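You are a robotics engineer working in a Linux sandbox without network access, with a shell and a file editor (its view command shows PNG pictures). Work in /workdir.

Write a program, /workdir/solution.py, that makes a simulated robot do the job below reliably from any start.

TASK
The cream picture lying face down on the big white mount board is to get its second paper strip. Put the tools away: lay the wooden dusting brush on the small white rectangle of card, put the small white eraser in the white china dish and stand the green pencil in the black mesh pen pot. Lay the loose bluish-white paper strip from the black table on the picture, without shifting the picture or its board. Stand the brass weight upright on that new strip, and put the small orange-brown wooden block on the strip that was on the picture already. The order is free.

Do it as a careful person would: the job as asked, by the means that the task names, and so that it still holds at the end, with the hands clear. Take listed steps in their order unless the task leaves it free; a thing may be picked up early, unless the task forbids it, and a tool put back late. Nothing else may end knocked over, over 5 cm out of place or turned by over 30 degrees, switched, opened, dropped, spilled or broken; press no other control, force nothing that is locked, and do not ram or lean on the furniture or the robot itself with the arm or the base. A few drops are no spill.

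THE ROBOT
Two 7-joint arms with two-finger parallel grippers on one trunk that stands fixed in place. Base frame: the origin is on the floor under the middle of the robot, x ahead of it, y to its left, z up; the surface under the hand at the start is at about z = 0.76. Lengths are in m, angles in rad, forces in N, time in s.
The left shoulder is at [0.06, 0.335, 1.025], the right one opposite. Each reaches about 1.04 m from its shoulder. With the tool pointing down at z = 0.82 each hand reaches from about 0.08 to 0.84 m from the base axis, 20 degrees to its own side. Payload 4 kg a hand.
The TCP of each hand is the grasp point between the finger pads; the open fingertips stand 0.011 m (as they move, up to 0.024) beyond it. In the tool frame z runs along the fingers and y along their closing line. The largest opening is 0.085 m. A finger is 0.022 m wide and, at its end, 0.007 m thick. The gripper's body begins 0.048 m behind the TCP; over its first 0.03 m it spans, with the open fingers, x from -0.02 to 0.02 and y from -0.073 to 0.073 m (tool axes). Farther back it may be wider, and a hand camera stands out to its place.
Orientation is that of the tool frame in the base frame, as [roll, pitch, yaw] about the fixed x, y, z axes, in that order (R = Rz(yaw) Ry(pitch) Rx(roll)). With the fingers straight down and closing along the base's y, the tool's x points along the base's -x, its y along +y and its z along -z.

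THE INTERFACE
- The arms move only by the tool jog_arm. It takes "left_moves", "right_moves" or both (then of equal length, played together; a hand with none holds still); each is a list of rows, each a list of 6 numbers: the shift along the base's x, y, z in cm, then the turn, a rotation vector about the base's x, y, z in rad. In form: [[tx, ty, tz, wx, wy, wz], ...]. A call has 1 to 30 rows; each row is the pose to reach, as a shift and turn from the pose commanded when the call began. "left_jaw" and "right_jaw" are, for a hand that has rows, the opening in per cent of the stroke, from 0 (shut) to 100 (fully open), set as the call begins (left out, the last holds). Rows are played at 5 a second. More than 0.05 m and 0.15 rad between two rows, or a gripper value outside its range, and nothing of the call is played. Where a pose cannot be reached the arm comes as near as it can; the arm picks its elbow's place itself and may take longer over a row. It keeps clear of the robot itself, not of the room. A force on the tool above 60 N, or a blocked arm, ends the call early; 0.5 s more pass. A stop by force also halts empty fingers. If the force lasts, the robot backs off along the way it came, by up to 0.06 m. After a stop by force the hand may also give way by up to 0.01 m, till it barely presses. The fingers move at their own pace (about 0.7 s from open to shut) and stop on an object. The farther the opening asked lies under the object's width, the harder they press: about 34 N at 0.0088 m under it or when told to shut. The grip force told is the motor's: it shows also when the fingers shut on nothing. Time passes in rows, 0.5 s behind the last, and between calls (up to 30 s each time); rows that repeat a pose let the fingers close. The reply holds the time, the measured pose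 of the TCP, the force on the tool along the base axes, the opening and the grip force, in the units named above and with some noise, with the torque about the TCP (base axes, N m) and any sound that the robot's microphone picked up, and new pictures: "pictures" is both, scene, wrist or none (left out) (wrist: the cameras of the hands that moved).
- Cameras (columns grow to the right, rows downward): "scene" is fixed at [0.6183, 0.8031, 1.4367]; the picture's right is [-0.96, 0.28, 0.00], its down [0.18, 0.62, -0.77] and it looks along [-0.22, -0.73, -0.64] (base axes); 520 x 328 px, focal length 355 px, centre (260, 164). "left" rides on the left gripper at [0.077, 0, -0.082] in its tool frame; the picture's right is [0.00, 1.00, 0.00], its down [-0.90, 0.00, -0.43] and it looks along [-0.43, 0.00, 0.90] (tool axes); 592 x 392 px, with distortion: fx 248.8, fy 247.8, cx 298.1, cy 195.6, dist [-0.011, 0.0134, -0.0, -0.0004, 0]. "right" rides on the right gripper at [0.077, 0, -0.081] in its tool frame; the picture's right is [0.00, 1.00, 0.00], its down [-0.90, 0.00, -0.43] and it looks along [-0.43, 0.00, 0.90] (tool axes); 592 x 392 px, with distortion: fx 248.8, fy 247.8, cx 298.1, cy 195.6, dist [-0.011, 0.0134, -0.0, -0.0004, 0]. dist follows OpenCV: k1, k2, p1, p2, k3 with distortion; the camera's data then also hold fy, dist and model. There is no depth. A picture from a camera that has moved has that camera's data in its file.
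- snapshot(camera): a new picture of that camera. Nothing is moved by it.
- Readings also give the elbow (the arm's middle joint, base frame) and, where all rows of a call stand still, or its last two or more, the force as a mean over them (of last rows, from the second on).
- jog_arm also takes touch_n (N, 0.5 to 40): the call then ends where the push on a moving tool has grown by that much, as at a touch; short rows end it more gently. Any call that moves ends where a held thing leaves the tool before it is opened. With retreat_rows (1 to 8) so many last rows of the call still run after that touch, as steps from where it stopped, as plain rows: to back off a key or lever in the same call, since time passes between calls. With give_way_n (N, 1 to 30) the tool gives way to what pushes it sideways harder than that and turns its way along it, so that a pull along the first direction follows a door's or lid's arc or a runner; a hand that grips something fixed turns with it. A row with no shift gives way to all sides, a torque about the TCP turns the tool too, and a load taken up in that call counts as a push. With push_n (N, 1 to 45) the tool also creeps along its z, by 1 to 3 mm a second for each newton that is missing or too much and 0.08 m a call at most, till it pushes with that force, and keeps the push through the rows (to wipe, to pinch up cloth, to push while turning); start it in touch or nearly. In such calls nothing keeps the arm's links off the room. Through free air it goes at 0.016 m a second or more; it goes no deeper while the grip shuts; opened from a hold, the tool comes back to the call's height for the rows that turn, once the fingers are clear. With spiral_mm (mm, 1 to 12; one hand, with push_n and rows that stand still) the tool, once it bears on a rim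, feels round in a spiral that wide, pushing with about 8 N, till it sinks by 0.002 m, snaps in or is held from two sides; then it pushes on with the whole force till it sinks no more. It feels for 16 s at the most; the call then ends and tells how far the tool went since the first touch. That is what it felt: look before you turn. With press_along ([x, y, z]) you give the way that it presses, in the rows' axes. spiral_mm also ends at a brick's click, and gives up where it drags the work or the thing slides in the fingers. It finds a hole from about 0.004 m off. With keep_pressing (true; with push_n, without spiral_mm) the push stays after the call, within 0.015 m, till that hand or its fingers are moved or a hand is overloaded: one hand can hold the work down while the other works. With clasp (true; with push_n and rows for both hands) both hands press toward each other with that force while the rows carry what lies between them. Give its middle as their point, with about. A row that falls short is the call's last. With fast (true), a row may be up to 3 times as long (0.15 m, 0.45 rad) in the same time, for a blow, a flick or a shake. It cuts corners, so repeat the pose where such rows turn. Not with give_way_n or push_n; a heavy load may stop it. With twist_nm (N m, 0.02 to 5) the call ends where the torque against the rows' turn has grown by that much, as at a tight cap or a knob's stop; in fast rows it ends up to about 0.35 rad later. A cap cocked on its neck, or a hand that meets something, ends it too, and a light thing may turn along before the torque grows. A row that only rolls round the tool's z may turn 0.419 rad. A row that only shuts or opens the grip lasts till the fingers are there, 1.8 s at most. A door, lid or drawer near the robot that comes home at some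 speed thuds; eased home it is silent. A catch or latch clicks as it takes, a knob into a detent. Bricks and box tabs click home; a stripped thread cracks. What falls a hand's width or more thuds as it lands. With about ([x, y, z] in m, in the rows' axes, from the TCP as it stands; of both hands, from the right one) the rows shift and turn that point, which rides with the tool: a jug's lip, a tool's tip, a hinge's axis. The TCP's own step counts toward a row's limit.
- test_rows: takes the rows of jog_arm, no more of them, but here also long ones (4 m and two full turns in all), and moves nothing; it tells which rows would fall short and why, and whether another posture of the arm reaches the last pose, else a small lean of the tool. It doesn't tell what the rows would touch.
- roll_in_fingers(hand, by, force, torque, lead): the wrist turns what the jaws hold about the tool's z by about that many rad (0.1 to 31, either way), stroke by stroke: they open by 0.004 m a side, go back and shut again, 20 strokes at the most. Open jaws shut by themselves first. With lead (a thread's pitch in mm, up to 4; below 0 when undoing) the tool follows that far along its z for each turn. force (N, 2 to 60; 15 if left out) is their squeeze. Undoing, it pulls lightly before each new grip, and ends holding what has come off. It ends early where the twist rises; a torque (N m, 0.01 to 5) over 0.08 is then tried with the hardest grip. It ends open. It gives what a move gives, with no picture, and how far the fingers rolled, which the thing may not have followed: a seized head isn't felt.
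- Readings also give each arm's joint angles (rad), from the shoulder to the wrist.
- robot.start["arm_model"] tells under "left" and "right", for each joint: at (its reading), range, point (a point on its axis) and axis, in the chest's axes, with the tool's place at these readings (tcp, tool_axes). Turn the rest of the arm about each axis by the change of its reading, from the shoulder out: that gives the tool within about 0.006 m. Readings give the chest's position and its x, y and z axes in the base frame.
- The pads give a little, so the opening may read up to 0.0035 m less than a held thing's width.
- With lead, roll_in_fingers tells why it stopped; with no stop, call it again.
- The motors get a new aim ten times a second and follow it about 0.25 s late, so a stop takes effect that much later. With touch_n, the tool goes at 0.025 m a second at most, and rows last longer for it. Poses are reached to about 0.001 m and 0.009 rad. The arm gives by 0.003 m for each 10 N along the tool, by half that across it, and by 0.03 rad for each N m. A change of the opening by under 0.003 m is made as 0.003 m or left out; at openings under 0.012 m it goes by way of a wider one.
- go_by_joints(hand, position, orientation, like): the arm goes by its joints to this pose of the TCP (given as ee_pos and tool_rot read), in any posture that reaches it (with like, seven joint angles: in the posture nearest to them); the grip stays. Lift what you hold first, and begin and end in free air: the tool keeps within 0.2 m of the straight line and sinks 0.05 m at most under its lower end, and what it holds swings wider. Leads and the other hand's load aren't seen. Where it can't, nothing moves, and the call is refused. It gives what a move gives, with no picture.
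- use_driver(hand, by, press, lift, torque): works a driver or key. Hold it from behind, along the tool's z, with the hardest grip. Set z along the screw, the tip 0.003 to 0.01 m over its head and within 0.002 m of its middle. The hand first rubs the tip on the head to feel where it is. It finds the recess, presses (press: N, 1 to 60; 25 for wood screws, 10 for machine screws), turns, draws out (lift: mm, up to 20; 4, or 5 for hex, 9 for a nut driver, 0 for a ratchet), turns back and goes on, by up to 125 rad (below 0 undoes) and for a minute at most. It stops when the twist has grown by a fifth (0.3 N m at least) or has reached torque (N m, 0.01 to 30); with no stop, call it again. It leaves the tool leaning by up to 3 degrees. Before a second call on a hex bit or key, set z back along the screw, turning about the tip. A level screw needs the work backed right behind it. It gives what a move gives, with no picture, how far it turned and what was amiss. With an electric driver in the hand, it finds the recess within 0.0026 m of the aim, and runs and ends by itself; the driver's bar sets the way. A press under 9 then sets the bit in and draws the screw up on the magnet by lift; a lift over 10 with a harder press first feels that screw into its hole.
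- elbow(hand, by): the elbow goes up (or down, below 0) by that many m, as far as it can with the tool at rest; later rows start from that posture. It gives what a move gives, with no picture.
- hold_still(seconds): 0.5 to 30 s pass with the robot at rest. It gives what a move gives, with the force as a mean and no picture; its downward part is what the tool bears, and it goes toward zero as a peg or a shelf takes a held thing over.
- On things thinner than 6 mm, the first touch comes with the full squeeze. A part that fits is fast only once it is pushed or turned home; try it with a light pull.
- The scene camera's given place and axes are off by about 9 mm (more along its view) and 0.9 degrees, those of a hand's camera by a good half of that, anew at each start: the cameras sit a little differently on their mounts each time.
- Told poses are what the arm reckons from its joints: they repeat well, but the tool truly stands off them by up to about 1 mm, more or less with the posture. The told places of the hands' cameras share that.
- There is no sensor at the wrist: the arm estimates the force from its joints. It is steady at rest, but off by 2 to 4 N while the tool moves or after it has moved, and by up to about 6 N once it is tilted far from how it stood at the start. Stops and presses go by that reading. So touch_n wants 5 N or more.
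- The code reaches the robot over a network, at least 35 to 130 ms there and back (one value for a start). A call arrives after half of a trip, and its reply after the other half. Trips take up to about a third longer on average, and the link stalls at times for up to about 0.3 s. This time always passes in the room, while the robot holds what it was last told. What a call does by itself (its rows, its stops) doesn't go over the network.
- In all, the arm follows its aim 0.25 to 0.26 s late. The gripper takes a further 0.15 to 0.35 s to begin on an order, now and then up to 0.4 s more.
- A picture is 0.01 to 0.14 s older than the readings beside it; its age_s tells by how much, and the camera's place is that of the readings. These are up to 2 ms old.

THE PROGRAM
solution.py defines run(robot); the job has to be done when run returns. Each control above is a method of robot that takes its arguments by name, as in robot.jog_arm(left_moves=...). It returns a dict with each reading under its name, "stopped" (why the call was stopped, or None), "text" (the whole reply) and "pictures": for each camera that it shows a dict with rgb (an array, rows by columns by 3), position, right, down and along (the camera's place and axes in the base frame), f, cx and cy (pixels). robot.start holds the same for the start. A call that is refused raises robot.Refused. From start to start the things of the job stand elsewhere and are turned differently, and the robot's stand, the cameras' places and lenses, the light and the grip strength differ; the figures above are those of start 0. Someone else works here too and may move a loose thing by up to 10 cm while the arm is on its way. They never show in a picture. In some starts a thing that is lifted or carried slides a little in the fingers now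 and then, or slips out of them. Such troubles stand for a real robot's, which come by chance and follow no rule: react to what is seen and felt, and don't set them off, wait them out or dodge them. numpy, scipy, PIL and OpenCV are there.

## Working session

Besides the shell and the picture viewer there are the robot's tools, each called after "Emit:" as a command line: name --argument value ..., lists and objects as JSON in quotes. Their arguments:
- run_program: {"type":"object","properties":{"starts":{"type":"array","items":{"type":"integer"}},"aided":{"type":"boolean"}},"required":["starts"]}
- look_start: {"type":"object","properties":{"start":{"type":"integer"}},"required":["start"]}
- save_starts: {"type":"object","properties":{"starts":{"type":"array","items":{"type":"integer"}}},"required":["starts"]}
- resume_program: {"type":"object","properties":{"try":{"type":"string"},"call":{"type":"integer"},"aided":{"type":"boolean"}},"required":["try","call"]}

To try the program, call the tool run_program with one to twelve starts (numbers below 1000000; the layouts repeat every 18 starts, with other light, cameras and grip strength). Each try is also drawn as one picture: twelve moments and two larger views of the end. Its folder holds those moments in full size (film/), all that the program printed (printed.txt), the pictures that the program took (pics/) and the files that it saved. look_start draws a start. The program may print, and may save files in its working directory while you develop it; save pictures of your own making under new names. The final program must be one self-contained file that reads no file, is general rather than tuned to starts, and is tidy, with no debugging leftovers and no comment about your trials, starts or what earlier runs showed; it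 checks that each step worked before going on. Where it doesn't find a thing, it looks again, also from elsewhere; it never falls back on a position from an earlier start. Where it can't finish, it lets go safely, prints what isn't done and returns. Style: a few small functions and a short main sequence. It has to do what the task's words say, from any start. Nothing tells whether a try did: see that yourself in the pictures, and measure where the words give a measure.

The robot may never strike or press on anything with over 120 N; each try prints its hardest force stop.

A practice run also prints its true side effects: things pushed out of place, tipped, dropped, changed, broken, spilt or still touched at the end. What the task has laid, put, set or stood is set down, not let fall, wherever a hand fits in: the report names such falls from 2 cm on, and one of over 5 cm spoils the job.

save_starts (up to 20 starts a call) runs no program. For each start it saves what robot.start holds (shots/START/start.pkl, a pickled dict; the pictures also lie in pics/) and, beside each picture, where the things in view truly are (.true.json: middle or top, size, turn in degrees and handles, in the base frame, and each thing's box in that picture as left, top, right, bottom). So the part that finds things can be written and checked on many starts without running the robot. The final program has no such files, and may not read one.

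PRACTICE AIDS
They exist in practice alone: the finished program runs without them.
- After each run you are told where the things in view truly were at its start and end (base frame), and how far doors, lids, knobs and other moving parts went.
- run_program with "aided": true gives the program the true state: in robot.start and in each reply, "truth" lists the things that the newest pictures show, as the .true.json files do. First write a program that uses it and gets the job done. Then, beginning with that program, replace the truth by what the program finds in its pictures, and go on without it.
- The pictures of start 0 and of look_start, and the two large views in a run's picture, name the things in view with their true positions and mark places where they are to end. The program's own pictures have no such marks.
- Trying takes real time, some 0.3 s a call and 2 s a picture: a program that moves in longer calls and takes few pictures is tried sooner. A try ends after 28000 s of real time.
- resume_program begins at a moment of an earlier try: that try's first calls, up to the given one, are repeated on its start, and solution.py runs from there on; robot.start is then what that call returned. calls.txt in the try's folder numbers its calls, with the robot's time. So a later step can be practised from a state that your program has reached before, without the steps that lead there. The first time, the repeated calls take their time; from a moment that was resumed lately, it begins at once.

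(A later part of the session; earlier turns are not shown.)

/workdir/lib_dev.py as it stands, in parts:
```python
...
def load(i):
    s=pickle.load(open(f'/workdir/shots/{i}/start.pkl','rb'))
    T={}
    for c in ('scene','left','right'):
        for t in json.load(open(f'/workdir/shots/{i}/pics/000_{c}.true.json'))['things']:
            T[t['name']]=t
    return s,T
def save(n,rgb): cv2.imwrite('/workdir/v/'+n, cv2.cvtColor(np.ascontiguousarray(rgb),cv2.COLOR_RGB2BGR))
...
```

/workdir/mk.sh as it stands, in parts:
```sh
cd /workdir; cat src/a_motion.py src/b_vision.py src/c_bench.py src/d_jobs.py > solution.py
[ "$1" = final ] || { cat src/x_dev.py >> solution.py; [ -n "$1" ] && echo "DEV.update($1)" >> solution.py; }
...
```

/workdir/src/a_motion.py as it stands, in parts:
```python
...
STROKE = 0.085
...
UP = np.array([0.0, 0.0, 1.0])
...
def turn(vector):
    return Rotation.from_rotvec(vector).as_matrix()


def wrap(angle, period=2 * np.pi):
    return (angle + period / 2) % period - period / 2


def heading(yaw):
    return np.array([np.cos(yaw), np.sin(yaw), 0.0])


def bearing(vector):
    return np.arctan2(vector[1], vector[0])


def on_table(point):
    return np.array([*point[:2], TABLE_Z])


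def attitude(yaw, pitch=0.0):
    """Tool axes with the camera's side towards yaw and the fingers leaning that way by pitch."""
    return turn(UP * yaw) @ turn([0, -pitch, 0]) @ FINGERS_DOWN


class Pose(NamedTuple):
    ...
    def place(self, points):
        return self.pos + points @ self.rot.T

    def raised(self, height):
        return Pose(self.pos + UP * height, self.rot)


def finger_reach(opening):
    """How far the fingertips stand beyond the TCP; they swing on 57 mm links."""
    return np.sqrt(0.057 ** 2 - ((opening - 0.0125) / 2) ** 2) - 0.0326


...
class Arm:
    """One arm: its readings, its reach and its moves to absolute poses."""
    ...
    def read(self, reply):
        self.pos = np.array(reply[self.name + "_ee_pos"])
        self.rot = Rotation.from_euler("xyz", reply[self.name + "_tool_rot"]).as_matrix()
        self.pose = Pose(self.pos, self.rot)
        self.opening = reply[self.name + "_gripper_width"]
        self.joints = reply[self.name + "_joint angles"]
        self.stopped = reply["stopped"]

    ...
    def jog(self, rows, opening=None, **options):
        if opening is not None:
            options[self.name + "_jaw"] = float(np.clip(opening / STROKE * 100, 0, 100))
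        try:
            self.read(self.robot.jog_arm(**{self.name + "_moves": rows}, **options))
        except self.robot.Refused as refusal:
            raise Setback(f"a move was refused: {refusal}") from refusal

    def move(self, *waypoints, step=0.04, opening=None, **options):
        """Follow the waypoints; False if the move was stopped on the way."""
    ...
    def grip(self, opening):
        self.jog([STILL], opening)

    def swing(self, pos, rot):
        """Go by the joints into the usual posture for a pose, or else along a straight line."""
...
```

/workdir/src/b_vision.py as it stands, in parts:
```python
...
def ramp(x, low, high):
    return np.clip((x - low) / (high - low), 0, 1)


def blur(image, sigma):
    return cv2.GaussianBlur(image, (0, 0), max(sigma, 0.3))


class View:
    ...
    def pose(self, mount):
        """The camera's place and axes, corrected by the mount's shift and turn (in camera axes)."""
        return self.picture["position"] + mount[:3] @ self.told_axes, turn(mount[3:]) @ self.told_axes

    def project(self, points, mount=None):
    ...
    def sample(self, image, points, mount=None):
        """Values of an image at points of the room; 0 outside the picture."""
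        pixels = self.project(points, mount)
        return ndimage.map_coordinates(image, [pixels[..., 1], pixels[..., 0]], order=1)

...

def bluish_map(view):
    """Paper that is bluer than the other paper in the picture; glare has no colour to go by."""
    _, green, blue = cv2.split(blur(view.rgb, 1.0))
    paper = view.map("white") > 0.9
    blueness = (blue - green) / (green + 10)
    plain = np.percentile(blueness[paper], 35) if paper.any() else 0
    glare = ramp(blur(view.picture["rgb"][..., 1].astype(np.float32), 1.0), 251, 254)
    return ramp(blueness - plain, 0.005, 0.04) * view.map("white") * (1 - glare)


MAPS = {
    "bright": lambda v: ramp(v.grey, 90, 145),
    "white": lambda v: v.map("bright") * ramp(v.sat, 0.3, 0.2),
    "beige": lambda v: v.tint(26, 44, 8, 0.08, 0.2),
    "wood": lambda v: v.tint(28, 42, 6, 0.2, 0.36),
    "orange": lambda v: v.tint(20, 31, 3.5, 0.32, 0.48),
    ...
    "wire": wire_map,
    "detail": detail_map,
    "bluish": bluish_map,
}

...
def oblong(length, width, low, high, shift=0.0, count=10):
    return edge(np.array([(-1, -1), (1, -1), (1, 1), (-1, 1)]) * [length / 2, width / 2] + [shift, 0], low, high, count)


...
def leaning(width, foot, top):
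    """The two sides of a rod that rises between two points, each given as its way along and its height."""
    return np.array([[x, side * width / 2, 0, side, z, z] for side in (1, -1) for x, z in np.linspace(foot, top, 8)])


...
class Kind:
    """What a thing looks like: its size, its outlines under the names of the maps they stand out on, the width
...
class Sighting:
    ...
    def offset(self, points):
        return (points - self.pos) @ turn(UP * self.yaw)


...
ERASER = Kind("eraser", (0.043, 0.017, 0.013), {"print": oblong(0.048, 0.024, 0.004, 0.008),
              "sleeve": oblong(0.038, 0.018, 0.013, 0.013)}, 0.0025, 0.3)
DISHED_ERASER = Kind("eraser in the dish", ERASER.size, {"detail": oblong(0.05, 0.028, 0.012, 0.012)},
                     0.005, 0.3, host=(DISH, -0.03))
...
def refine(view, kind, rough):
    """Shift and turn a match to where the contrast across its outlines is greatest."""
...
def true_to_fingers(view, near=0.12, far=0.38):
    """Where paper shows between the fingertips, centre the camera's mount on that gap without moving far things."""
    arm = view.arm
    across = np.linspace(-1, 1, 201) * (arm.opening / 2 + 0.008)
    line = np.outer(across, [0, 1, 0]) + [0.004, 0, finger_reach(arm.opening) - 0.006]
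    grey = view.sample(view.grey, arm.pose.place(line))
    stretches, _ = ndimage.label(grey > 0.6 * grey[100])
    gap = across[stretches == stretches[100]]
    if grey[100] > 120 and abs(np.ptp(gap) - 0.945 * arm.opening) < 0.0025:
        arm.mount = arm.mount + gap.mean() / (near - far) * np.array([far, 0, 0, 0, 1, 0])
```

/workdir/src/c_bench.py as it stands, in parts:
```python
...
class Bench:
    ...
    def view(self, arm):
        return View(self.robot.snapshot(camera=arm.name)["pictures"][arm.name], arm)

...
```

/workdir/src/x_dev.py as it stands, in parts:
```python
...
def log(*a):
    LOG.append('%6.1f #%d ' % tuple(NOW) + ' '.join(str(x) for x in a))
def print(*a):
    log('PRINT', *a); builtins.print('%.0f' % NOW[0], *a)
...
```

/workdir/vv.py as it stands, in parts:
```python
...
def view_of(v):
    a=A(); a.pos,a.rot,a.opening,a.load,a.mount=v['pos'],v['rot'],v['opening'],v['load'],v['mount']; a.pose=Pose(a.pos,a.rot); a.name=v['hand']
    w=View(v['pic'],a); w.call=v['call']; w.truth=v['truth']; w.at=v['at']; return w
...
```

View /workdir/v/m.png

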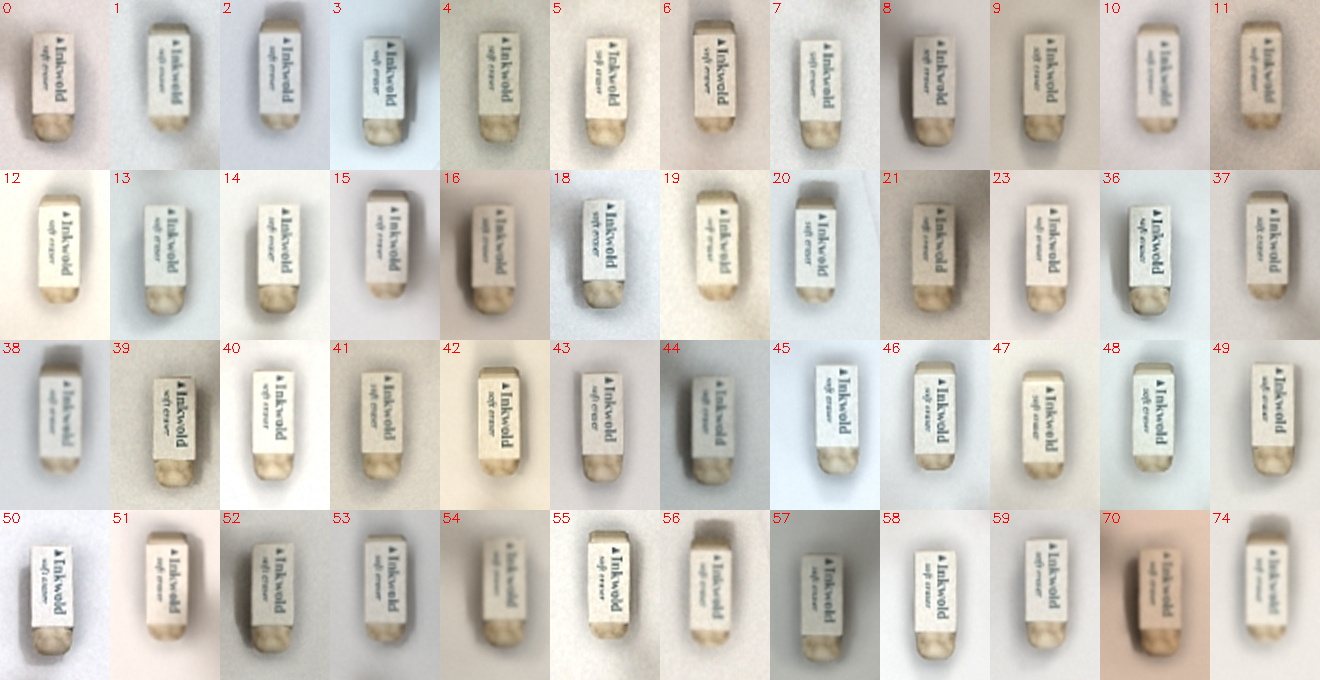

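```bash
cd /workdir && cat > ter8.py <<'E'
import sys,pickle,numpy as np,glob
from vv import *
E=[v for v in pickle.load(open('v/erasers.pkl','rb')) if v['pos'][2]<0.88]
W=[]
for v in E:
    w=view_of(v); true_to_fingers(w); t=v['truth']['eraser']; tr=Sighting(on_table(t['centre']),np.radians(t['yaw']))
    r=refine(w,ERASER,Sighting(*v['at']['eraser']))
    W.append((v['f'],w,tr,r))
def ev(name,fn):
    R=[]
    for f,w,tr,r in W:
        s=fn(w,r); o=tr.offset(s.pos)*1e3; R.append((o[0],o[1],np.degrees(wrap(s.yaw-tr.yaw,np.pi)),s.score))
    R=np.array(R); print(name,'rms',np.sqrt((R[:,:3]**2).mean(0)).round(2),'max',np.abs(R[:,:3]).max(0).round(1),'score',R[:,3].min().round(2),np.median(R[:,3]).round(2), 'worst',W[np.abs(R[:,2]).argmax()][0],W[np.abs(R[:,1]).argmax()][0])
    return R
ev('now',lambda w,r:r)
def sides(l,wd,z): return leaning(wd,(-l/2,z),(l/2,z))
for sig in (0.0015,0.003):
  for lim in (0.03,0.08):
    nm='crisp%g%g'%(sig,lim)
    MAPS[nm]=lambda v,sig=sig,lim=lim: ramp(np.log(v.grey+20)-blur(np.log(v.grey+20),sig/v.pixel),-lim,lim)
    for g in (0.0008,0.0012):
      for l in (0.028,):
        K=Kind('e',ERASER.size,{nm:sides(l,0.0172,0.013)},g,0.3)
        ev('%s g%g l%g'%(nm,g,l),lambda w,r:refine(w,K,r))
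E
python3 ter8.py
```

```text
now rms [ 3.6   1.41 10.02] max [10.4 10.3 84.7] score 0.3 0.44 worst 015_start15 015_start15
crisp0.00150.03 g0.0008 l0.028 rms [ 4.38  1.28 10.35] max [11.5  9.1 88.3] score 0.22 0.76 worst 015_start15 015_start15
crisp0.00150.03 g0.0012 l0.028 rms [ 4.52  1.1  10.42] max [11.7  7.  89. ] score 0.22 0.79 worst 015_start15 015_start15
crisp0.00150.08 g0.0008 l0.028 rms [ 4.27  1.08 10.42] max [11.4  7.  88.9] score 0.18 0.59 worst 015_start15 015_start15
crisp0.00150.08 g0.0012 l0.028 rms [ 4.42  1.08 10.42] max [11.5  7.  88.9] score 0.16 0.6 worst 015_start15 015_start15
crisp0.0030.03 g0.0008 l0.028 rms [ 4.49  1.16 10.46] max [11.7  8.  89.3] score 0.22 0.77 worst 015_start15 015_start15
crisp0.0030.03 g0.0012 l0.028 rms [ 4.57  1.09 10.41] max [11.7  7.1 88.9] score 0.24 0.82 worst 015_start15 015_start15
crisp0.0030.08 g0.0008 l0.028 rms [ 4.42  1.16 10.5 ] max [11.7  7.9 89.6] score 0.21 0.7 worst 015_start15 015_start15
crisp0.0030.08 g0.0012 l0.028 rms [ 4.5   1.1  10.48] max [11.7  7.2 89.5] score 0.22 0.76 worst 015_start15 015_start15
```

```bash
cd /workdir && sed -i "s/if v\['pos'\]\[2\]<0.88\]/if v['pos'][2]<0.88 and v['f']!='015_start15']/" ter8.py && sed -i '/^for sig/,$d' ter8.py && cat >> ter8.py <<'E'
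for sig in (0.0015,0.003):
  for lim in (0.03,0.08):
    nm='crisp%g%g'%(sig,lim)
    MAPS[nm]=lambda v,sig=sig,lim=lim: ramp(np.log(v.grey+20)-blur(np.log(v.grey+20),sig/v.pixel),-lim,lim)
    for g in (0.0008,0.0012,0.0016):
        K=Kind('e',ERASER.size,{nm:sides(0.028,0.0172,0.013)},g,0.3)
        ev('%s g%g sides'%(nm,g),lambda w,r:refine(w,K,r))
        K=Kind('e',ERASER.size,{nm:oblong(0.0325,0.0172,0.013,0.013)},g,0.3)
        ev('%s g%g box'%(nm,g),lambda w,r:refine(w,K,r))
for g in (0.001,0.0015):
    K=Kind('e',ERASER.size,{'sleeve':oblong(0.0325,0.0172,0.013,0.013)},g,0.3)
    ev('sleeve g%g box'%(g),lambda w,r:refine(w,K,r))
E
python3 ter8.py
```

```text
now rms [3.45 0.73 1.52] max [8.2 3.  5.3] score 0.3 0.44 worst 039_start70 024_start49
crisp0.00150.03 g0.0008 sides rms [4.18 0.73 0.53] max [8.5 2.9 1.7] score 0.62 0.76 worst 035_start50 024_start49
crisp0.00150.03 g0.0008 box rms [4.26 0.73 0.52] max [9.1 2.9 1.5] score 0.32 0.62 worst 024_start42 024_start49
crisp0.00150.03 g0.0012 sides rms [4.31 0.73 0.48] max [8.6 3.1 1.2] score 0.69 0.79 worst 024_start42 024_start49
crisp0.00150.03 g0.0012 box rms [4.49 0.73 0.52] max [9.  3.1 1.5] score 0.34 0.66 worst 024_start50 024_start49
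crisp0.00150.03 g0.0016 sides rms [4.42 0.73 0.49] max [8.8 2.9 1.3] score 0.66 0.75 worst 016_start15 024_start49
crisp0.00150.03 g0.0016 box rms [4.71 0.73 0.51] max [8.9 2.9 1.4] score 0.54 0.62 worst 017_start19 024_start49
crisp0.00150.08 g0.0008 sides rms [4.02 0.72 0.55] max [8.3 2.9 1.5] score 0.42 0.58 worst 035_start50 024_start49
crisp0.00150.08 g0.0008 box rms [4.23 0.72 0.48] max [9.  2.9 1.3] score 0.23 0.48 worst 024_start42 024_start49
crisp0.00150.08 g0.0012 sides rms [4.2  0.72 0.54] max [8.5 3.1 1.7] score 0.46 0.59 worst 024_start50 024_start49
crisp0.00150.08 g0.0012 box rms [4.44 0.72 0.48] max [9.  3.1 1.4] score 0.27 0.47 worst 024_start50 024_start49
crisp0.00150.08 g0.0016 sides rms [4.33 0.71 0.47] max [8.6 2.9 1.3] score 0.43 0.55 worst 026_start43 024_start49
crisp0.00150.08 g0.0016 box rms [4.69 0.7  0.44] max [8.7 2.8 1.3] score 0.36 0.43 worst 035_start50 024_start49
crisp0.0030.03 g0.0008 sides rms [4.27 0.71 0.53] max [8.4 2.9 1.3] score 0.6 0.76 worst 035_start50 024_start49
crisp0.0030.03 g0.0008 box rms [4.3  0.71 0.53] max [9.  2.9 1.5] score 0.38 0.65 worst 024_start42 024_start49
crisp0.0030.03 g0.0012 sides rms [4.36 0.72 0.46] max [8.6 3.1 1. ] score 0.74 0.82 worst 035_start48 024_start49
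crisp0.0030.03 g0.0012 box rms [4.57 0.71 0.52] max [9.  3.  1.3] score 0.37 0.71 worst 024_start42 024_start49
crisp0.0030.03 g0.0016 sides rms [4.45 0.71 0.48] max [8.5 2.9 1.3] score 0.76 0.83 worst 018_start20 024_start49
crisp0.0030.03 g0.0016 box rms [4.61 0.71 0.56] max [8.9 2.9 1.6] score 0.62 0.72 worst 017_start19 024_start49
crisp0.0030.08 g0.0008 sides rms [4.19 0.7  0.48] max [8.3 2.9 1.3] score 0.58 0.69 worst 016_start15 024_start49
crisp0.0030.08 g0.0008 box rms [4.33 0.7  0.49] max [8.9 2.8 1.4] score 0.35 0.59 worst 027_start52 024_start49
crisp0.0030.08 g0.0012 sides rms [4.29 0.72 0.47] max [8.3 3.  1. ] score 0.67 0.76 worst 018_start20 024_start49
crisp0.0030.08 g0.0012 box rms [4.57 0.71 0.45] max [8.9 3.  1.1] score 0.34 0.64 worst 024_start42 024_start49
crisp0.0030.08 g0.0016 sides rms [4.36 0.72 0.45] max [8.5 2.9 1.3] score 0.66 0.75 worst 018_start20 024_start49
crisp0.0030.08 g0.0016 box rms [4.61 0.72 0.46] max [8.7 2.9 1.4] score 0.53 0.63 worst 024_start42 024_start49
sleeve g0.001 box rms [4.21 0.74 1.37] max [8.6 3.1 4. ] score 0.4 0.55 worst 039_start70 024_start49
sleeve g0.0015 box rms [4.12 0.74 1.25] max [8.2 2.9 3.7] score 0.48 0.62 worst 039_start70 024_start49
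```

```bash
cd /workdir && sed -i '/^for sig/,$d' ter8.py && cat >> ter8.py <<'E'
MAPS['crisp']=lambda v: ramp(np.log(v.grey+20)-blur(np.log(v.grey+20),0.003/v.pixel),-0.03,0.03)
K=Kind('e',ERASER.size,{'crisp':sides(0.028,0.0172,0.013)},0.0013,0.3)
R=ev('fine',lambda w,r:refine(w,K,r))
for (f,w,tr,r),x in zip(W,R):
    arm=w.arm
    across = np.linspace(-1, 1, 201) * (arm.opening / 2 + 0.008)
    grey = w.sample(w.grey, arm.pose.place(np.outer(across, [0, 1, 0]) + [0.004, 0, finger_reach(arm.opening) - 0.006]))
    st,_=ndimage.label(grey > 0.6 * grey[100]); gap=across[st==st[100]]
    ok=grey[100] > 120 and abs(np.ptp(gap) - 0.945 * arm.opening) < 0.0025
    if abs(x[1])>0.9 or not ok: print(f,arm.name,x.round(1),'ok' if ok else 'NO','grey %.0f gap %.1f off %.1f'%(grey[100],np.ptp(gap)*1e3,gap.mean()*1e3))
E
python3 ter8.py
```

```text
now rms [3.45 0.73 1.52] max [8.2 3.  5.3] score 0.3 0.44 worst 039_start70 024_start49
fine rms [4.4  0.72 0.54] max [8.6 3.1 1.1] score 0.75 0.83 worst 024_start42 024_start49
010_start1 left [-3.8  1.1  0.2  0.8] ok grey 216 gap 47.5 off 0.2
010_start3 right [-2.7  0.9 -0.4  0.8] ok grey 216 gap 46.9 off 0.0
015_start14 left [-4.7  1.2 -0.1  0.8] ok grey 247 gap 47.1 off 0.0
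016_start16 right [-3.9 -1.3 -0.8  0.8] ok grey 211 gap 47.8 off 0.0
018_start16 right [-3.6 -1.  -0.6  0.9] ok grey 207 gap 47.5 off 0.0
023_start16 right [-3.7 -1.  -0.2  0.9] ok grey 207 gap 47.8 off 0.0
023_start20 left [-2.5 -0.9 -1.   0.8] ok grey 233 gap 45.7 off 0.0
024_start49 right [-8.6  3.1 -0.   0.8] NO grey 177 gap 50.1 off -3.5
025_start39 right [-2.   1.1  0.8  0.8] ok grey 206 gap 47.8 off 0.0
026_start39 right [-2.4  1.3  0.5  0.9] ok grey 205 gap 47.8 off 0.0
035_start16 right [-3.3 -1.2 -0.4  0.8] ok grey 206 gap 47.9 off 0.2
039_start70 right [-2.8  1.2 -0.5  0.8] ok grey 203 gap 45.2 off 0.0
```

```bash
cd /workdir && cat >> ter8.py <<'E'
for f,w,tr,r in W:
    if f in('024_start49',):
        arm=w.arm; print(arm.opening, w.call)
        across = np.linspace(-1, 1, 201) * (arm.opening / 2 + 0.008)
        P=arm.pose.place(np.outer(across, [0, 1, 0]) + [0.004, 0, finger_reach(arm.opening) - 0.006])
        print(w.sample(w.grey,P)[::4].round())
        im=up(w.picture['rgb'],2)
        for p in w.project(P)[::10]: cv2.circle(im,tuple((p*2+0.5).astype(int).tolist()),1,(255,0,0))
        save('m.png',im)
E
sed -i 's/^from vv import \*/from vv import *\nfrom lib_dev import up/' ter8.py; python3 ter8.py | tail -6
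```

```text
039_start70 right [-2.8  1.2 -0.5  0.8] ok grey 203 gap 45.2 off 0.0
0.0504 70
[114. 109.  55.  69. 180. 201. 205. 210. 211. 213. 214. 215. 215. 216.
 216. 215. 211. 208. 204. 201. 198. 195. 190. 184. 179. 177. 178. 181.
 185. 189. 195. 199. 205. 210. 212. 212. 213. 214. 212. 210. 207. 144.
  66.  69. 125. 123. 122. 137. 196. 198. 199.]
```

View /workdir/v/m.png

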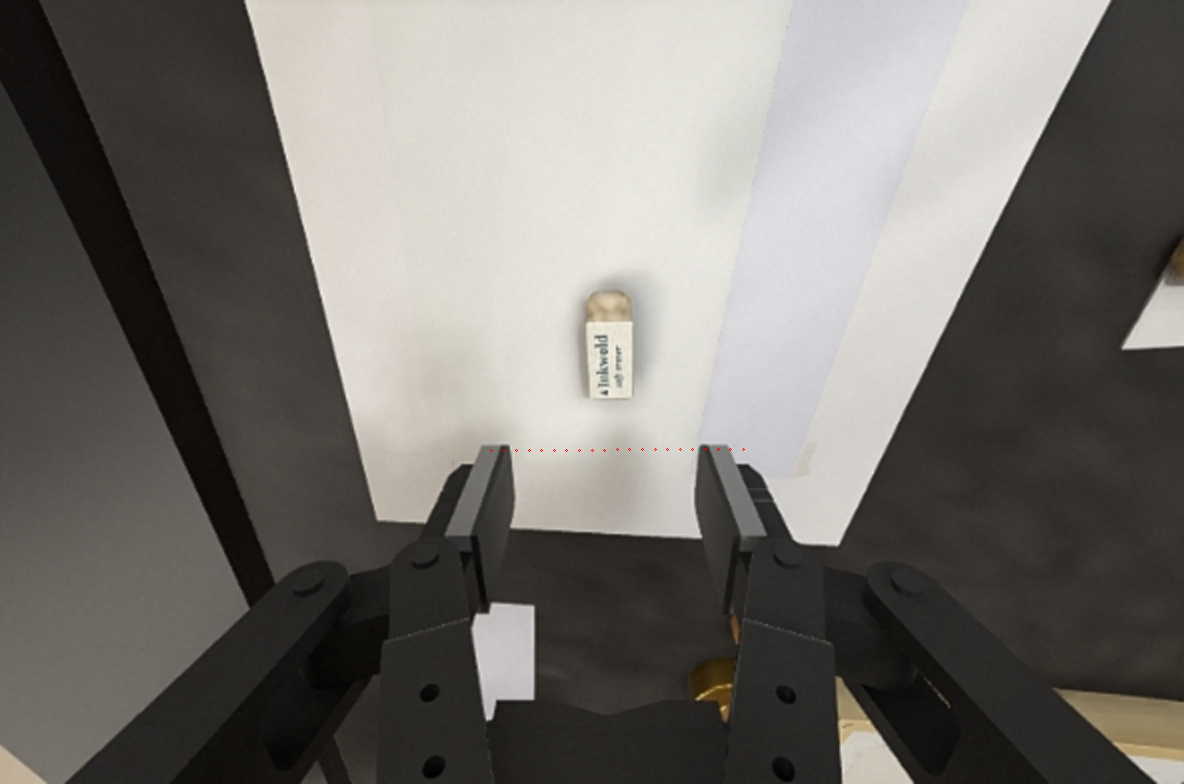

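```bash
cd /workdir && python3 - <<'E'
import re
p='src/b_vision.py'; s=open(p).read()
s=s.replace('''def bluish_map(view):''','''def crisp_map(view):
    """The paler side of every sharp edge, however faint."""
    shade = np.log(view.grey + 20)
    return ramp(shade - blur(shade, 0.003 / view.pixel), -0.03, 0.03)


def bluish_map(view):''')
s=s.replace('''    "detail": detail_map,
''','''    "detail": detail_map,
    "crisp": crisp_map,
''')
s=s.replace('''DISHED_ERASER = Kind(''','''SLEEVE = Kind("eraser's sleeve", ERASER.size, {"crisp": leaning(0.0172, (-0.014, 0.013), (0.014, 0.013))}, 0.0013, 0.55)
DISHED_ERASER = Kind(''')
s=s.replace('''abs(np.ptp(gap) - 0.945 * arm.opening) < 0.0025:''','''-0.003 < np.ptp(gap) - 0.945 * arm.opening < 0.004:''')
s=s.replace('''"""The two sides of a rod that rises between two points, each given as its way along and its height."""''','''"""The two sides of a rod between two points, each given as its way along and its height."""''').replace('leaning(','sides(')
open(p,'w').write(s)
E
grep -n "leaning\|sides" src/*.py; cat exp_strip5.py; cat mke.py; ls runs/038_start70; cat runs/038_start70/printed.txt
```

```text
src/a_motion.py:48:    """Tool axes with the camera's side towards yaw and the fingers leaning that way by pitch."""
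src/b_vision.py:151:def sides(width, foot, top):
src/b_vision.py:152:    """The two sides of a rod between two points, each given as its way along and its height."""
src/b_vision.py:212:SLEEVE = Kind("eraser's sleeve", ERASER.size, {"crisp": sides(0.0172, (-0.014, 0.013), (0.014, 0.013))}, 0.0013, 0.55)
src/b_vision.py:216:                     {"green": sides(0.0105, (-0.025, 0.015), (0.049, 0.125))}, 0.0025, 0.5, 2 * np.pi, (POT, 0))
src/c_bench.py:141:        """Look for a thing, also as it shows once placed: where it was, from other sides and all over the table.
src/c_bench.py:146:        sides = ((0.3, 0), (0.36, 0, True), (0.36, 0.9), (0.36, -0.9))
src/c_bench.py:148:        near = ((self.look_at(last.pos, *side), last) for last, side in product(lasts, sides))
src/d_jobs.py:257:    """Poses for the pencil on the pot's floor, leaning away from the hand."""

import pickle
FORCE=7
SHOTS=False
def run(robot):
    T = {}
    class R:
        start = robot.start; Refused = robot.Refused
        def __getattr__(s, n):
            def call(**k):
                r = getattr(robot, n)(**k); T.update({t['name']: t for t in r.get('truth') or []}); return r
            return call
    rb = R(); arm = Arm(rb, 'left'); right = Arm(rb, 'right')
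    right.swing(right.shoulder + [0.34, -0.25, 0], attitude(-0.6))
    rb.snapshot(camera='scene')
    home = on_table(T['paper strip']['centre'])
    shots = []
    def st(tag=None):
        if tag and SHOTS: shots.append((n, tag, rb.snapshot(camera='left')['pictures']['left'], arm.pos, arm.rot, arm.opening, dict(T['paper strip'])))
        t = T['paper strip']; c = np.array(t['own_corners'])
        return '%.0f/%.0f' % ((t['top_z'] - 0.76) * 1e3, np.linalg.norm((c[0] + c[3] - c[1] - c[2])[:2]) / 2 * 1e3)
    for n, (lead, arch, stages, dist) in enumerate(SERIES):
        c = np.array(T['paper strip']['own_corners']); a, b = (c[0] + c[3]) / 2, (c[1] + c[2]) / 2
        if a[1] < b[1]: a, b = b, a
        sg = 1 if n % 2 == 0 else -1
        e, o = (a, b) if sg > 0 else (b, a)
        u = (e - o) * [1, 1, 0]; u /= np.linalg.norm(u)
        p = on_table(e - u * (0.1485 - lead / 1e3)) + UP * finger_reach(STROKE)
        start = Pose(p, turn(np.cross(UP, u) * 0.01) @ attitude(bearing(u) - sg * np.pi / 2))
        if arm.pos[2] > 1: arm.swing(*start.raised(0.15))
        arm.move(arm.pose.raised(0.03), start.raised(0.07), start.raised(0.03))
        arm.move(start.raised(0.008), step=0.005, touch_n=8)
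        arm.move(start.raised(-0.008), step=0.002, touch_n=5)
        arm.jog([[0] * 6] * 2, push_n=8)
        arm.jog([[0] * 6] * 6, arch / 1e3, push_n=8)
        tip = lambda: arm.pos[2] - finger_reach(arm.opening)
        floor = tip()
        out = ['%+d %d %d %s:' % (sg, lead, arch, stages), st('pressed')]
        axis = np.cross(UP, u)
        dip = lambda: -(arm.rot[:, 1] * np.sign(arm.rot[:, 1] @ u))[2] * 1e3
        for h, w in stages:
            arm.jog([[0, 0, 0, *(axis * h / 1e3 * k)] for k in (0.5, 1, 1)], push_n=FORCE); out += ['| d%.0f' % dip(), st()]
            arm.jog([[0] * 6] * 5, w / 1e3, push_n=FORCE); out += ['w%.0f d%.0f' % (arm.opening * 1e3, dip()), st('w%d' % w)]
        longer = finger_reach(arm.opening) - finger_reach(STROKE)
        ok = arm.move(Pose(arm.pos + UP * 0.014, start.rot), step=0.004); out += ['| lift', st('lift')]
        u0 = heading(np.radians(92)) * sg; end = Pose(home + u0 * (lead / 1e3 + (dist if sg > 0 else 0) + 0.012) + UP * finger_reach(STROKE), attitude(np.radians(2)))
        ok = ok and arm.move(end.raised(longer + 0.022), step=0.012); out += ['| draw', st()]
        ok = ok and T['paper strip']['top_z'] > 0.79
        if ok: arm.move(end.raised(longer + 0.009), step=0.004); out += ['| low', st('low')]
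        arm.grip(STROKE); st('open'); arm.move(arm.pose.raised(0.04), step=0.01)
        print(' '.join(out[:1]).split()[0], *[o for o in out[1:] if not o.startswith('|')][:6], 'OK' if ok else 'SLIP', 'rel', st())
        if T['paper strip']['top_z'] > 0.7665: break
    pickle.dump(shots, open('shots.pkl', 'wb'))
import sys
open('solution.py','w').write(open('src/a_motion.py').read()+open(sys.argv[2]).read()+'\nSERIES=%s\n'%sys.argv[1])
calls.txt
film
film.png
pics
printed.txt
solution.py
Setback: the weight is not where it was.
Still to do: stand the weight on the second strip.
All done.
```

```bash
cd /workdir && sed -i 's/def sides(/def flanks(/; s/: sides(/: flanks(/' src/b_vision.py && awk 'length>120' src/*.py | grep -v "^ *log\|NAMES" | head -5; head -5 runs/038_start70/calls.txt | cut -c1-300; grep -c . runs/038_start70/calls.txt; grep -H "left the tool" runs/03[5-9]*/calls.txt runs/03[5-9]*/log.txt | cut -c1-220; for d in runs/03[569]*; do echo $d; grep -A12 "push_n': 7, '.*_jaw': 6[01]" $d/log.txt | grep "truth paper strip" | cut -c1-150; done
```

```text
        upd(r); views.append(dict(tag=tag,hand=arm.name,pic=r['pictures'][arm.name],pos=arm.pos,rot=arm.rot,opening=arm.opening,truth=dict(T)))
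        print(arm.name,tag,'reach',arm.reaches(np.array(pos),rot),'err %.4f %.3f'%(np.linalg.norm(arm.pos-pos),Rotation.from_matrix(rot@arm.rot.T).magnitude()),np.round(arm.joints,2).tolist(),'tw %.2f'%arm.split(arm.pos,arm.rot)[1],arm.stopped,'%.1fs'%(time.time()-t))
    for n in ('mount board offcut','pen pot','green pencil','pine offcut','brass paper weight','eraser','flat dusting brush','paper strip','white china dish'):
        if t['name'] == 'watercolour picture' and t['name'] in LAST and np.abs(np.subtract(t['own_corners'], LAST[t['name']]['own_corners'])[:, :2]).max() > 0.0005: log('   PICTURE', np.round(np.subtract(t['own_corners'], FIRST[t['name']]['own_corners'])[:, :2] * 1e3).astype(int).tolist())
                    np.round(r[h + '_ee_pos'], 4).tolist(), 'w%.4f' % r[h + '_gripper_width'], 'F', np.round(r[h + '_ft_force']).astype(int).tolist(), 'q', np.round(r[h + '_joint angles'], 1).tolist(), (r['stopped'] or '')[:90],
1 8.1 s go_by_joints
2 17.0 s go_by_joints
3 17.1 s snapshot
4 19.1 s go_by_joints
5 19.2 s snapshot
159
runs/035_start45/log.txt: 151.0 #68 jog_arm l 4 {} [0.3274, -0.0718, 0.7953] w0.0508 F [0, 1, -1] q [1.0, 0.7, -0.0, 1.7, -0.0, 0.7, -1.0] stopped in row 4 (left hand): the held thing left the tool; the commanded pose is
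runs/035_start50/log.txt: 155.4 #66 jog_arm l 4 {} [0.378, 0.0779, 0.7956] w0.0508 F [1, 0, 0] q [0.6, 0.6, -0.0, 2.0, -0.0, 0.5, -0.7] stopped in row 4 (left hand): the held thing left the tool; the commanded pose is no
runs/039_start70/log.txt: 178.7 #85 jog_arm l 30 {} [0.4521, 0.2805, 0.8015] w0.0525 F [1, 0, 0] q [0.1, 0.6, -0.1, 2.0, 0.0, 0.6, -0.2] stopped in row 30 (left hand): the held thing left the tool; the commanded pose is 
runs/035_start16
runs/035_start4
runs/035_start45
runs/035_start47
runs/035_start48
runs/035_start50
runs/035_start52
runs/035_start55
runs/036_start4
runs/036_start45
runs/036_start50
runs/039_start70
 170.8 #83    truth paper strip [0.43, -0.169, 0.764] -> [0.43, -0.171, 0.765] yaw None None tilt None 0.788
 172.2 #84    truth paper strip [0.43, -0.171, 0.765] -> [0.43, -0.168, 0.768] yaw None None tilt None 0.798
 178.7 #85    truth paper strip [0.43, -0.168, 0.768] -> [0.451, 0.147, 0.762] yaw None None tilt None 0.763
runs/039_start74
 202.5 #103    truth paper strip [0.382, -0.068, 0.765] -> [0.381, -0.064, 0.765] yaw None None tilt None 0.79
 203.8 #104    truth paper strip [0.381, -0.064, 0.765] -> [0.38, -0.066, 0.769] yaw None None tilt None 0.801
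 210.4 #105    truth paper strip [0.38, -0.066, 0.769] -> [0.404, 0.287, 0.772] yaw None None tilt None 0.809
 211.8 #106    truth paper strip [0.404, 0.287, 0.772] -> [0.409, 0.333, 0.772] yaw None None tilt None 0.81
 213.1 #107    truth paper strip [0.409, 0.333, 0.772] -> [0.41, 0.331, 0.768] yaw None None tilt None 0.797
 214.2 #108    truth paper strip [0.41, 0.331, 0.768] -> [0.411, 0.323, 0.761] yaw None None tilt None 0.763grep: runs/036_start4/log.txt: No such file or directory
grep: runs/036_start45/log.txt: No such file or directory
grep: runs/036_start50/log.txt: No such file or directory
```

```bash
cd /workdir && cat > exp_strip7.py <<'E'

def run(robot):
    T = {}
    class R:
        start = robot.start; Refused = robot.Refused
        def __getattr__(s, n):
            def call(**k):
                r = getattr(robot, n)(**k); T.update({t['name']: t for t in r.get('truth') or []}); return r
            return call
    robot.start.setdefault('arm_model', MODEL)
    rb = R(); arm = Arm(rb, 'left'); right = Arm(rb, 'right')
    right.swing(right.shoulder + [0.34, -0.25, 0], attitude(-0.6))
    rb.snapshot(camera='scene')
    home = on_table(T['paper strip']['centre'])
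    def st():
        t = T['paper strip']; c = np.array(t['own_corners'])
        return '%.0f' % ((t['top_z'] - arm.pos[2] + finger_reach(arm.opening)) * 1e3)
    for n, (lead, span, air, step, wait) in enumerate(SERIES):
        c = np.array(T['paper strip']['own_corners']); a, b = (c[0] + c[3]) / 2, (c[1] + c[2]) / 2
        if a[1] < b[1]: a, b = b, a
        sg = 1 if (a + b)[1] / 2 < home[1] + DIST / 2 else -1
        e, o = (a, b) if sg > 0 else (b, a)
        u = (e - o) * [1, 1, 0]; u /= np.linalg.norm(u)
        p = on_table(e - u * (0.1485 - lead / 1e3)) + UP * finger_reach(STROKE)
        start = Pose(p, turn(np.cross(UP, u) * 0.01) @ attitude(bearing(u) - sg * np.pi / 2))
        if arm.pos[2] > 0.9: arm.swing(*start.raised(0.15))
        arm.move(arm.pose.raised(0.03), start.raised(0.07), start.raised(0.03))
        arm.move(start.raised(0.008), step=0.005, touch_n=8)
        arm.move(start.raised(-0.008), step=0.002, touch_n=5)
        arm.jog([[0] * 6] * 2, push_n=8)
        arm.jog([[0] * 6] * 6, 0.063, push_n=8)
        out = ['%+d %s:' % (sg, (lead, span, air, step, wait)), st()]
        axis = np.cross(UP, u)
        for h, w in ((32, 57), (52, span)):
            arm.jog([[0, 0, 0, *(axis * h / 1e3 * k)] for k in (0.5, 1, 1)], push_n=7)
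            arm.jog([[0] * 6] * 5, w / 1e3, push_n=7); out += [st()]
        ok = arm.move(Pose(arm.pos + UP * 0.014, start.rot), step=0.004); out += ['lift', st()]
        if air and ok: arm.grip(air / 1e3); out += ['air w%.1f' % (arm.opening * 1e3), st()]
        longer = finger_reach(arm.opening) - finger_reach(STROKE)
        for k in range(wait):
            arm.jog([[0] * 6] * 18); out += ['.' + st()]
        u0 = heading(np.radians(92)); end = Pose(home + u0 * (sg * (lead / 1e3 + 0.012) + (DIST if sg > 0 else 0)) + UP * finger_reach(STROKE), attitude(np.radians(2)))
        here = arm.pos; out += ['draw']
        for k in (0.5, 1):
            ok = ok and arm.move(Pose(here + (end.raised(longer + 0.022).pos - here) * k, end.rot), step=step / 1e3); out += [st()]
        ok = ok and T['paper strip']['top_z'] > 0.79
        if ok: arm.move(end.raised(longer + 0.009), step=0.004); out += ['low', st()]
        arm.grip(STROKE); arm.move(arm.pose.raised(0.04), step=0.01)
        print(*out, 'OK' if ok else 'SLIP', 'rel %.0f' % ((T['paper strip']['top_z'] - 0.76) * 1e3), 'y %.3f' % T['paper strip']['centre'][1])
        if T['paper strip']['top_z'] > 0.7685: break
E
cat > mke7.py <<'E'
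import sys,pickle
m=pickle.load(open('shots/16/start.pkl','rb'))['arm_model']
open('solution.py','w').write(open('src/a_motion.py').read()+open('exp_strip7.py').read()+'\nMODEL=%r\nSERIES=%s\nDIST=%s\n'%(m,sys.argv[1],sys.argv[2]))
E
ls shots | tr '\n' ' '; python3 mke7.py "[(110,52.5,0,12,4),(110,52.5,0,12,0),(108.5,52.5,0,12,4),(108.5,52.5,0,12,0),(110,52.5,48,12,4),(110,52.5,48,12,0),(110,49,0,12,4),(110,49,0,12,0)]" 0.25; tail -3 solution.py | cut -c1-300
```

```text
0 1 10 11 12 13 14 15 16 17 2 3 4 5 6 7 8 9 MODEL={'left': {'at': [2.32303, -0.77894, 1.35612, 1.54217, 0.77126, 1.74131, 2.25287], 'range': [[-3.05433, 3.05433], [-2.19911, 2.19911], [-3.05433, 3.05433], [0.03491, 2.53073], [-3.05433, 3.05433], [-2.04204, 2.04204], [-3.05433, 3.05433]], 'point': [[0.06, 0.33, -0.1284], [0.0639, 0.3263, 0.0],
SERIES=[(110,52.5,0,12,4),(110,52.5,0,12,0),(108.5,52.5,0,12,4),(108.5,52.5,0,12,0),(110,52.5,48,12,4),(110,52.5,48,12,0),(110,49,0,12,4),(110,49,0,12,0)]
DIST=0.25
```

Emit:
resume_program --try "039_start70" --call 70 --aided true

```text
start 70: the program ran to its end; ended at 453 s after 141 calls; force stops 0; side effects: none; picture: runs/040_start70/film.png
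truly, at the start (base frame, m): flat dusting brush middle [0.408, 0.27, 0.765], turned 0.0 degrees; mount board offcut middle [0.892, 0.322, 0.761], turned 52.0 degrees; eraser middle [0.432, 0.107, 0.767], turned -3.0 degrees; white china dish middle [0.478, -0.421, 0.781], turned 134.0 degrees; green pencil middle [0.806, 0.2, 0.764], turned -166.0 degrees; pen pot middle [0.841, 0.081, 0.809], turned 53.0 degrees; paper strip middle [0.43, -0.18, 0.76], its own corners [[0.402, -0.032, 0.76], [0.412, -0.329, 0.76], [0.458, -0.328, 0.761], [0.448, -0.031, 0.761]], 100% lying open; watercolour picture middle [0.475, 0.22, 0.761], its own corners [[0.387, 0.359, 0.762], [0.398, 0.076, 0.763], [0.562, 0.082, 0.762], [0.551, 0.365, 0.762]], 100% lying open; brass paper weight middle [0.737, 0.113, 0.782], turned -69.0 degrees; pine offcut middle [0.674, 0.311, 0.767], turned -130.0 degrees; picture's paper strip middle [0.532, 0.23, 0.762], its own corners [[0.503, 0.378, 0.763], [0.515, 0.081, 0.763], [0.562, 0.083, 0.762], [0.549, 0.38, 0.762]], 100% lying open; white mount board middle [0.476, 0.218, 0.761], turned -88.0 degrees; near turn button middle [0.64, -0.283, 0.792], turned to 0.0 degrees (shut 0.0, open 90.0); left turn button middle [0.753, -0.081, 0.792], turned to 0.0 degrees (shut 0.0, open 90.0)
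truly, at the end (base frame, m): flat dusting brush middle [0.891, 0.321, 0.766], turned -38.0 degrees; mount board offcut middle [0.892, 0.322, 0.761], turned 52.0 degrees; eraser middle [0.48, -0.421, 0.771], turned -15.0 degrees; white china dish middle [0.478, -0.421, 0.781], turned 134.0 degrees; green pencil middle [0.806, 0.2, 0.764], turned -166.0 degrees; pen pot middle [0.841, 0.081, 0.809], turned 53.0 degrees; paper strip middle [0.422, -0.185, 0.761], its own corners [[0.392, -0.038, 0.76], [0.406, -0.334, 0.76], [0.452, -0.332, 0.761], [0.438, -0.036, 0.76]], 100% lying open; watercolour picture middle [0.476, 0.216, 0.761], its own corners [[0.383, 0.351, 0.762], [0.405, 0.069, 0.762], [0.568, 0.081, 0.762], [0.547, 0.363, 0.762]], 100% lying open; brass paper weight middle [0.737, 0.113, 0.782], turned -69.0 degrees; pine offcut middle [0.531, 0.233, 0.768], turned 95.0 degrees; picture's paper strip middle [0.533, 0.229, 0.762], its own corners [[0.497, 0.375, 0.763], [0.522, 0.079, 0.763], [0.568, 0.083, 0.762], [0.544, 0.379, 0.762]], 100% lying open; bone folder middle [0.425, -0.7, 0.763], turned 78.0 degrees; filler sheet middle [0.765, -0.271, 0.785], its own corners [[0.67, -0.116, 0.785], [0.67, -0.426, 0.785], [0.86, -0.426, 0.785], [0.86, -0.116, 0.785]], 100% lying open; white window mat middle [0.765, -0.271, 0.784], turned -90.0 degrees; pine picture frame middle [0.765, -0.271, 0.775], turned -90.0 degrees; brown backing board middle [0.7, -0.705, 0.761], turned 1.0 degrees
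truly, parts that move: near turn button turns from 0 (shut) to 90 (open) degrees: 0 at the start, 0 to 0 on the way, 0 at the end; left turn button turns from 0 (shut) to 90 (open) degrees: 0 at the start, 0 to 0 on the way, 0 at the end
+1 (110, 52.5, 0, 12, 4): 22 27 23 lift 23 .23 .23 .23 .23 draw 22 23 low 23 OK rel 3 y 0.082
-1 (110, 52.5, 0, 12, 0): 22 27 28 lift 27 draw 28 28 low 27 OK rel 2 y -0.185
+1 (108.5, 52.5, 0, 12, 4): 24 26 27 lift 27 .27 .27 .27 .27 draw 27 26 low 27 OK rel 3 y 0.086
-1 (108.5, 52.5, 0, 12, 0): 23 27 27 lift 28 draw 28 28 low 28 OK rel 2 y -0.188
+1 (110, 52.5, 48, 12, 4): 22 27 28 lift 28 air w48.0 29 .29 .29 .29 .29 draw 29 29 low 29 OK rel 6 y 0.085
-1 (110, 52.5, 48, 12, 0): 22 26 26 lift 28 air w47.7 29 draw 29 29 low 28 OK rel 5 y -0.183
+1 (110, 49, 0, 12, 4): 23 27 30 lift 30 .30 .30 .30 .30 draw 30 30 low 29 OK rel 6 y 0.084
-1 (110, 49, 0, 12, 0): 23 28 29 lift 30 draw 29 30 low 29 OK rel 5 y -0.185
```

```bash
cd /workdir && python3 - <<'E'
s=open('exp_strip7.py').read()
s=s.replace("""        return '%.0f' % ((t['top_z'] - arm.pos[2] + finger_reach(arm.opening)) * 1e3)""","""        rb.snapshot(camera='scene'); p = np.array(T['watercolour picture']['own_corners'])[:, :2]; d = np.round((p - P[0]) * 1e3).astype(int); P[0] = p
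        return '%.0f' % ((t['top_z'] - arm.pos[2] + finger_reach(arm.opening)) * 1e3) + (' PIC%s' % d.tolist() if np.abs(d).max() else '')""")
s=s.replace("    def st():","    P = [np.array(T['watercolour picture']['own_corners'])[:, :2]]\n    def st():")
s=s.replace("out = ['%+d %s:' % (sg, (lead, span, air, step, wait)), st()]","out += [st()]").replace("        arm.move(start.raised(0.008), step=0.005, touch_n=8)","        out = ['%+d %s:' % (sg, (lead, span, air, step, wait)), st()]\n        arm.move(start.raised(0.008), step=0.005, touch_n=8)")
s=s.replace("arm.grip(STROKE); arm.move(arm.pose.raised(0.04), step=0.01)","arm.grip(STROKE); out += ['open', st()]; arm.move(arm.pose.raised(0.04), step=0.01); out += ['up', st()]")
open('exp_strip7.py','w').write(s)
E
python3 mke7.py "[(110,52.5,0,12,0),(110,52.5,0,12,0),(108.5,52.5,0,12,0),(108.5,52.5,0,12,0),(110,52.5,48,12,0),(110,52.5,48,12,0)]" 0.25
```

```text
(no output)
```

Emit:
resume_program --try "039_start70" --call 70 --aided true

```text
start 70: the program ran to its end; ended at 335 s after 157 calls; force stops 0; side effects: none; picture: runs/041_start70/film.png
truly, at the start (base frame, m): flat dusting brush middle [0.408, 0.27, 0.765], turned 0.0 degrees; mount board offcut middle [0.892, 0.322, 0.761], turned 52.0 degrees; eraser middle [0.432, 0.107, 0.767], turned -3.0 degrees; white china dish middle [0.478, -0.421, 0.781], turned 134.0 degrees; green pencil middle [0.806, 0.2, 0.764], turned -166.0 degrees; pen pot middle [0.841, 0.081, 0.809], turned 53.0 degrees; paper strip middle [0.43, -0.18, 0.76], its own corners [[0.402, -0.032, 0.76], [0.412, -0.329, 0.76], [0.458, -0.328, 0.761], [0.448, -0.031, 0.761]], 100% lying open; watercolour picture middle [0.475, 0.22, 0.761],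 its own corners [[0.387, 0.359, 0.762], [0.398, 0.076, 0.763], [0.562, 0.082, 0.762], [0.551, 0.365, 0.762]], 100% lying open; brass paper weight middle [0.737, 0.113, 0.782], turned -69.0 degrees; pine offcut middle [0.674, 0.311, 0.767], turned -130.0 degrees; picture's paper strip middle [0.532, 0.23, 0.762], its own corners [[0.503, 0.378, 0.763], [0.515, 0.081, 0.763], [0.562, 0.083, 0.762], [0.549, 0.38, 0.762]], 100% lying open; white mount board middle [0.476, 0.218, 0.761], turned -88.0 degrees; near turn button middle [0.64, -0.283, 0.792], turned to 0.0 degrees (shut 0.0, open 90.0); left turn button middle [0.753, -0.081, 0.792], turned to 0.0 degrees (shut 0.0, open 90.0)
truly, at the end (base frame, m): flat dusting brush middle [0.891, 0.321, 0.766], turned -38.0 degrees; mount board offcut middle [0.892, 0.322, 0.761], turned 52.0 degrees; eraser middle [0.48, -0.421, 0.771], turned -15.0 degrees; white china dish middle [0.478, -0.421, 0.781], turned 134.0 degrees; green pencil middle [0.806, 0.2, 0.764], turned -166.0 degrees; pen pot middle [0.841, 0.081, 0.809], turned 53.0 degrees; paper strip middle [0.421, -0.182, 0.762], its own corners [[0.392, -0.035, 0.76], [0.404, -0.331, 0.766], [0.451, -0.329, 0.764], [0.438, -0.033, 0.761]], 100% lying open; watercolour picture middle [0.475, 0.219, 0.761], its own corners [[0.389, 0.358, 0.762], [0.397, 0.076, 0.762], [0.561, 0.08, 0.762], [0.553, 0.363, 0.762]], 100% lying open; brass paper weight middle [0.737, 0.113, 0.782], turned -69.0 degrees; pine offcut middle [0.531, 0.234, 0.768], turned 93.0 degrees; picture's paper strip middle [0.533, 0.23, 0.762], its own corners [[0.504, 0.377, 0.763], [0.515, 0.081, 0.763], [0.561, 0.082, 0.762], [0.551, 0.379, 0.762]], 100% lying open; bone folder middle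 [0.425, -0.7, 0.763], turned 78.0 degrees; filler sheet middle [0.765, -0.271, 0.785], its own corners [[0.67, -0.116, 0.785], [0.67, -0.426, 0.785], [0.86, -0.426, 0.785], [0.86, -0.116, 0.785]], 100% lying open; white window mat middle [0.765, -0.271, 0.784], turned -90.0 degrees; pine picture frame middle [0.765, -0.271, 0.775], turned -90.0 degrees; brown backing board middle [0.7, -0.705, 0.761], turned 1.0 degrees
truly, parts that move: near turn button turns from 0 (shut) to 90 (open) degrees: 0 at the start, 0 to 0 on the way, 0 at the end; left turn button turns from 0 (shut) to 90 (open) degrees: 0 at the start, 0 to 0 on the way, 0 at the end
+1 (110, 52.5, 0, 12, 0): -28 22 26 27 lift 27 draw 28 28 low 27 open -16 up -56 OK rel 3 y 0.091
-1 (110, 52.5, 0, 12, 0): -26 23 PIC[[-1, -1], [0, -1], [0, 0], [-1, 0]] 27 PIC[[0, 0], [0, 1], [0, 0], [0, 0]] 27 lift 28 PIC[[0, 0], [0, -1], [0, 0], [0, 0]] draw 29 28 low 28 open -13 up -52 OK rel 7 y -0.188
+1 (108.5, 52.5, 0, 12, 0): -23 24 27 27 lift 28 draw 29 28 PIC[[0, 0], [0, 1], [0, 0], [0, 0]] low 28 PIC[[0, 0], [0, -1], [0, 0], [0, 0]] open -14 PIC[[0, 0], [0, 1], [0, 0], [0, 0]] up -54 OK rel 5 y 0.089
-1 (108.5, 52.5, 0, 12, 0): -24 24 PIC[[0, 0], [0, -1], [0, 0], [0, 0]] 28 PIC[[0, 0], [0, 1], [0, 0], [0, 0]] 28 lift 28 draw 28 29 low 28 open -12 up -52 OK rel 7 y -0.184
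+1 (110, 52.5, 48, 12, 0): -22 21 24 26 lift 28 air w47.1 29 draw 30 29 low 29 PIC[[0, 0], [0, -1], [0, 0], [0, 0]] open -16 PIC[[0, 0], [0, 1], [0, 0], [0, 0]] up -56 OK rel 4 y 0.086
-1 (110, 52.5, 48, 12, 0): -25 23 PIC[[0, 0], [0, -1], [0, 0], [0, 0]] 27 PIC[[0, 0], [0, 1], [0, 0], [0, 0]] 27 lift 29 air w47.7 29 PIC[[0, 0], [0, -1], [0, 0], [0, 0]] draw 30 PIC[[0, 0], [0, 1], [0, 0], [0, 0]] 30 low 30 open -14 up -54 OK rel 6 y -0.182
```

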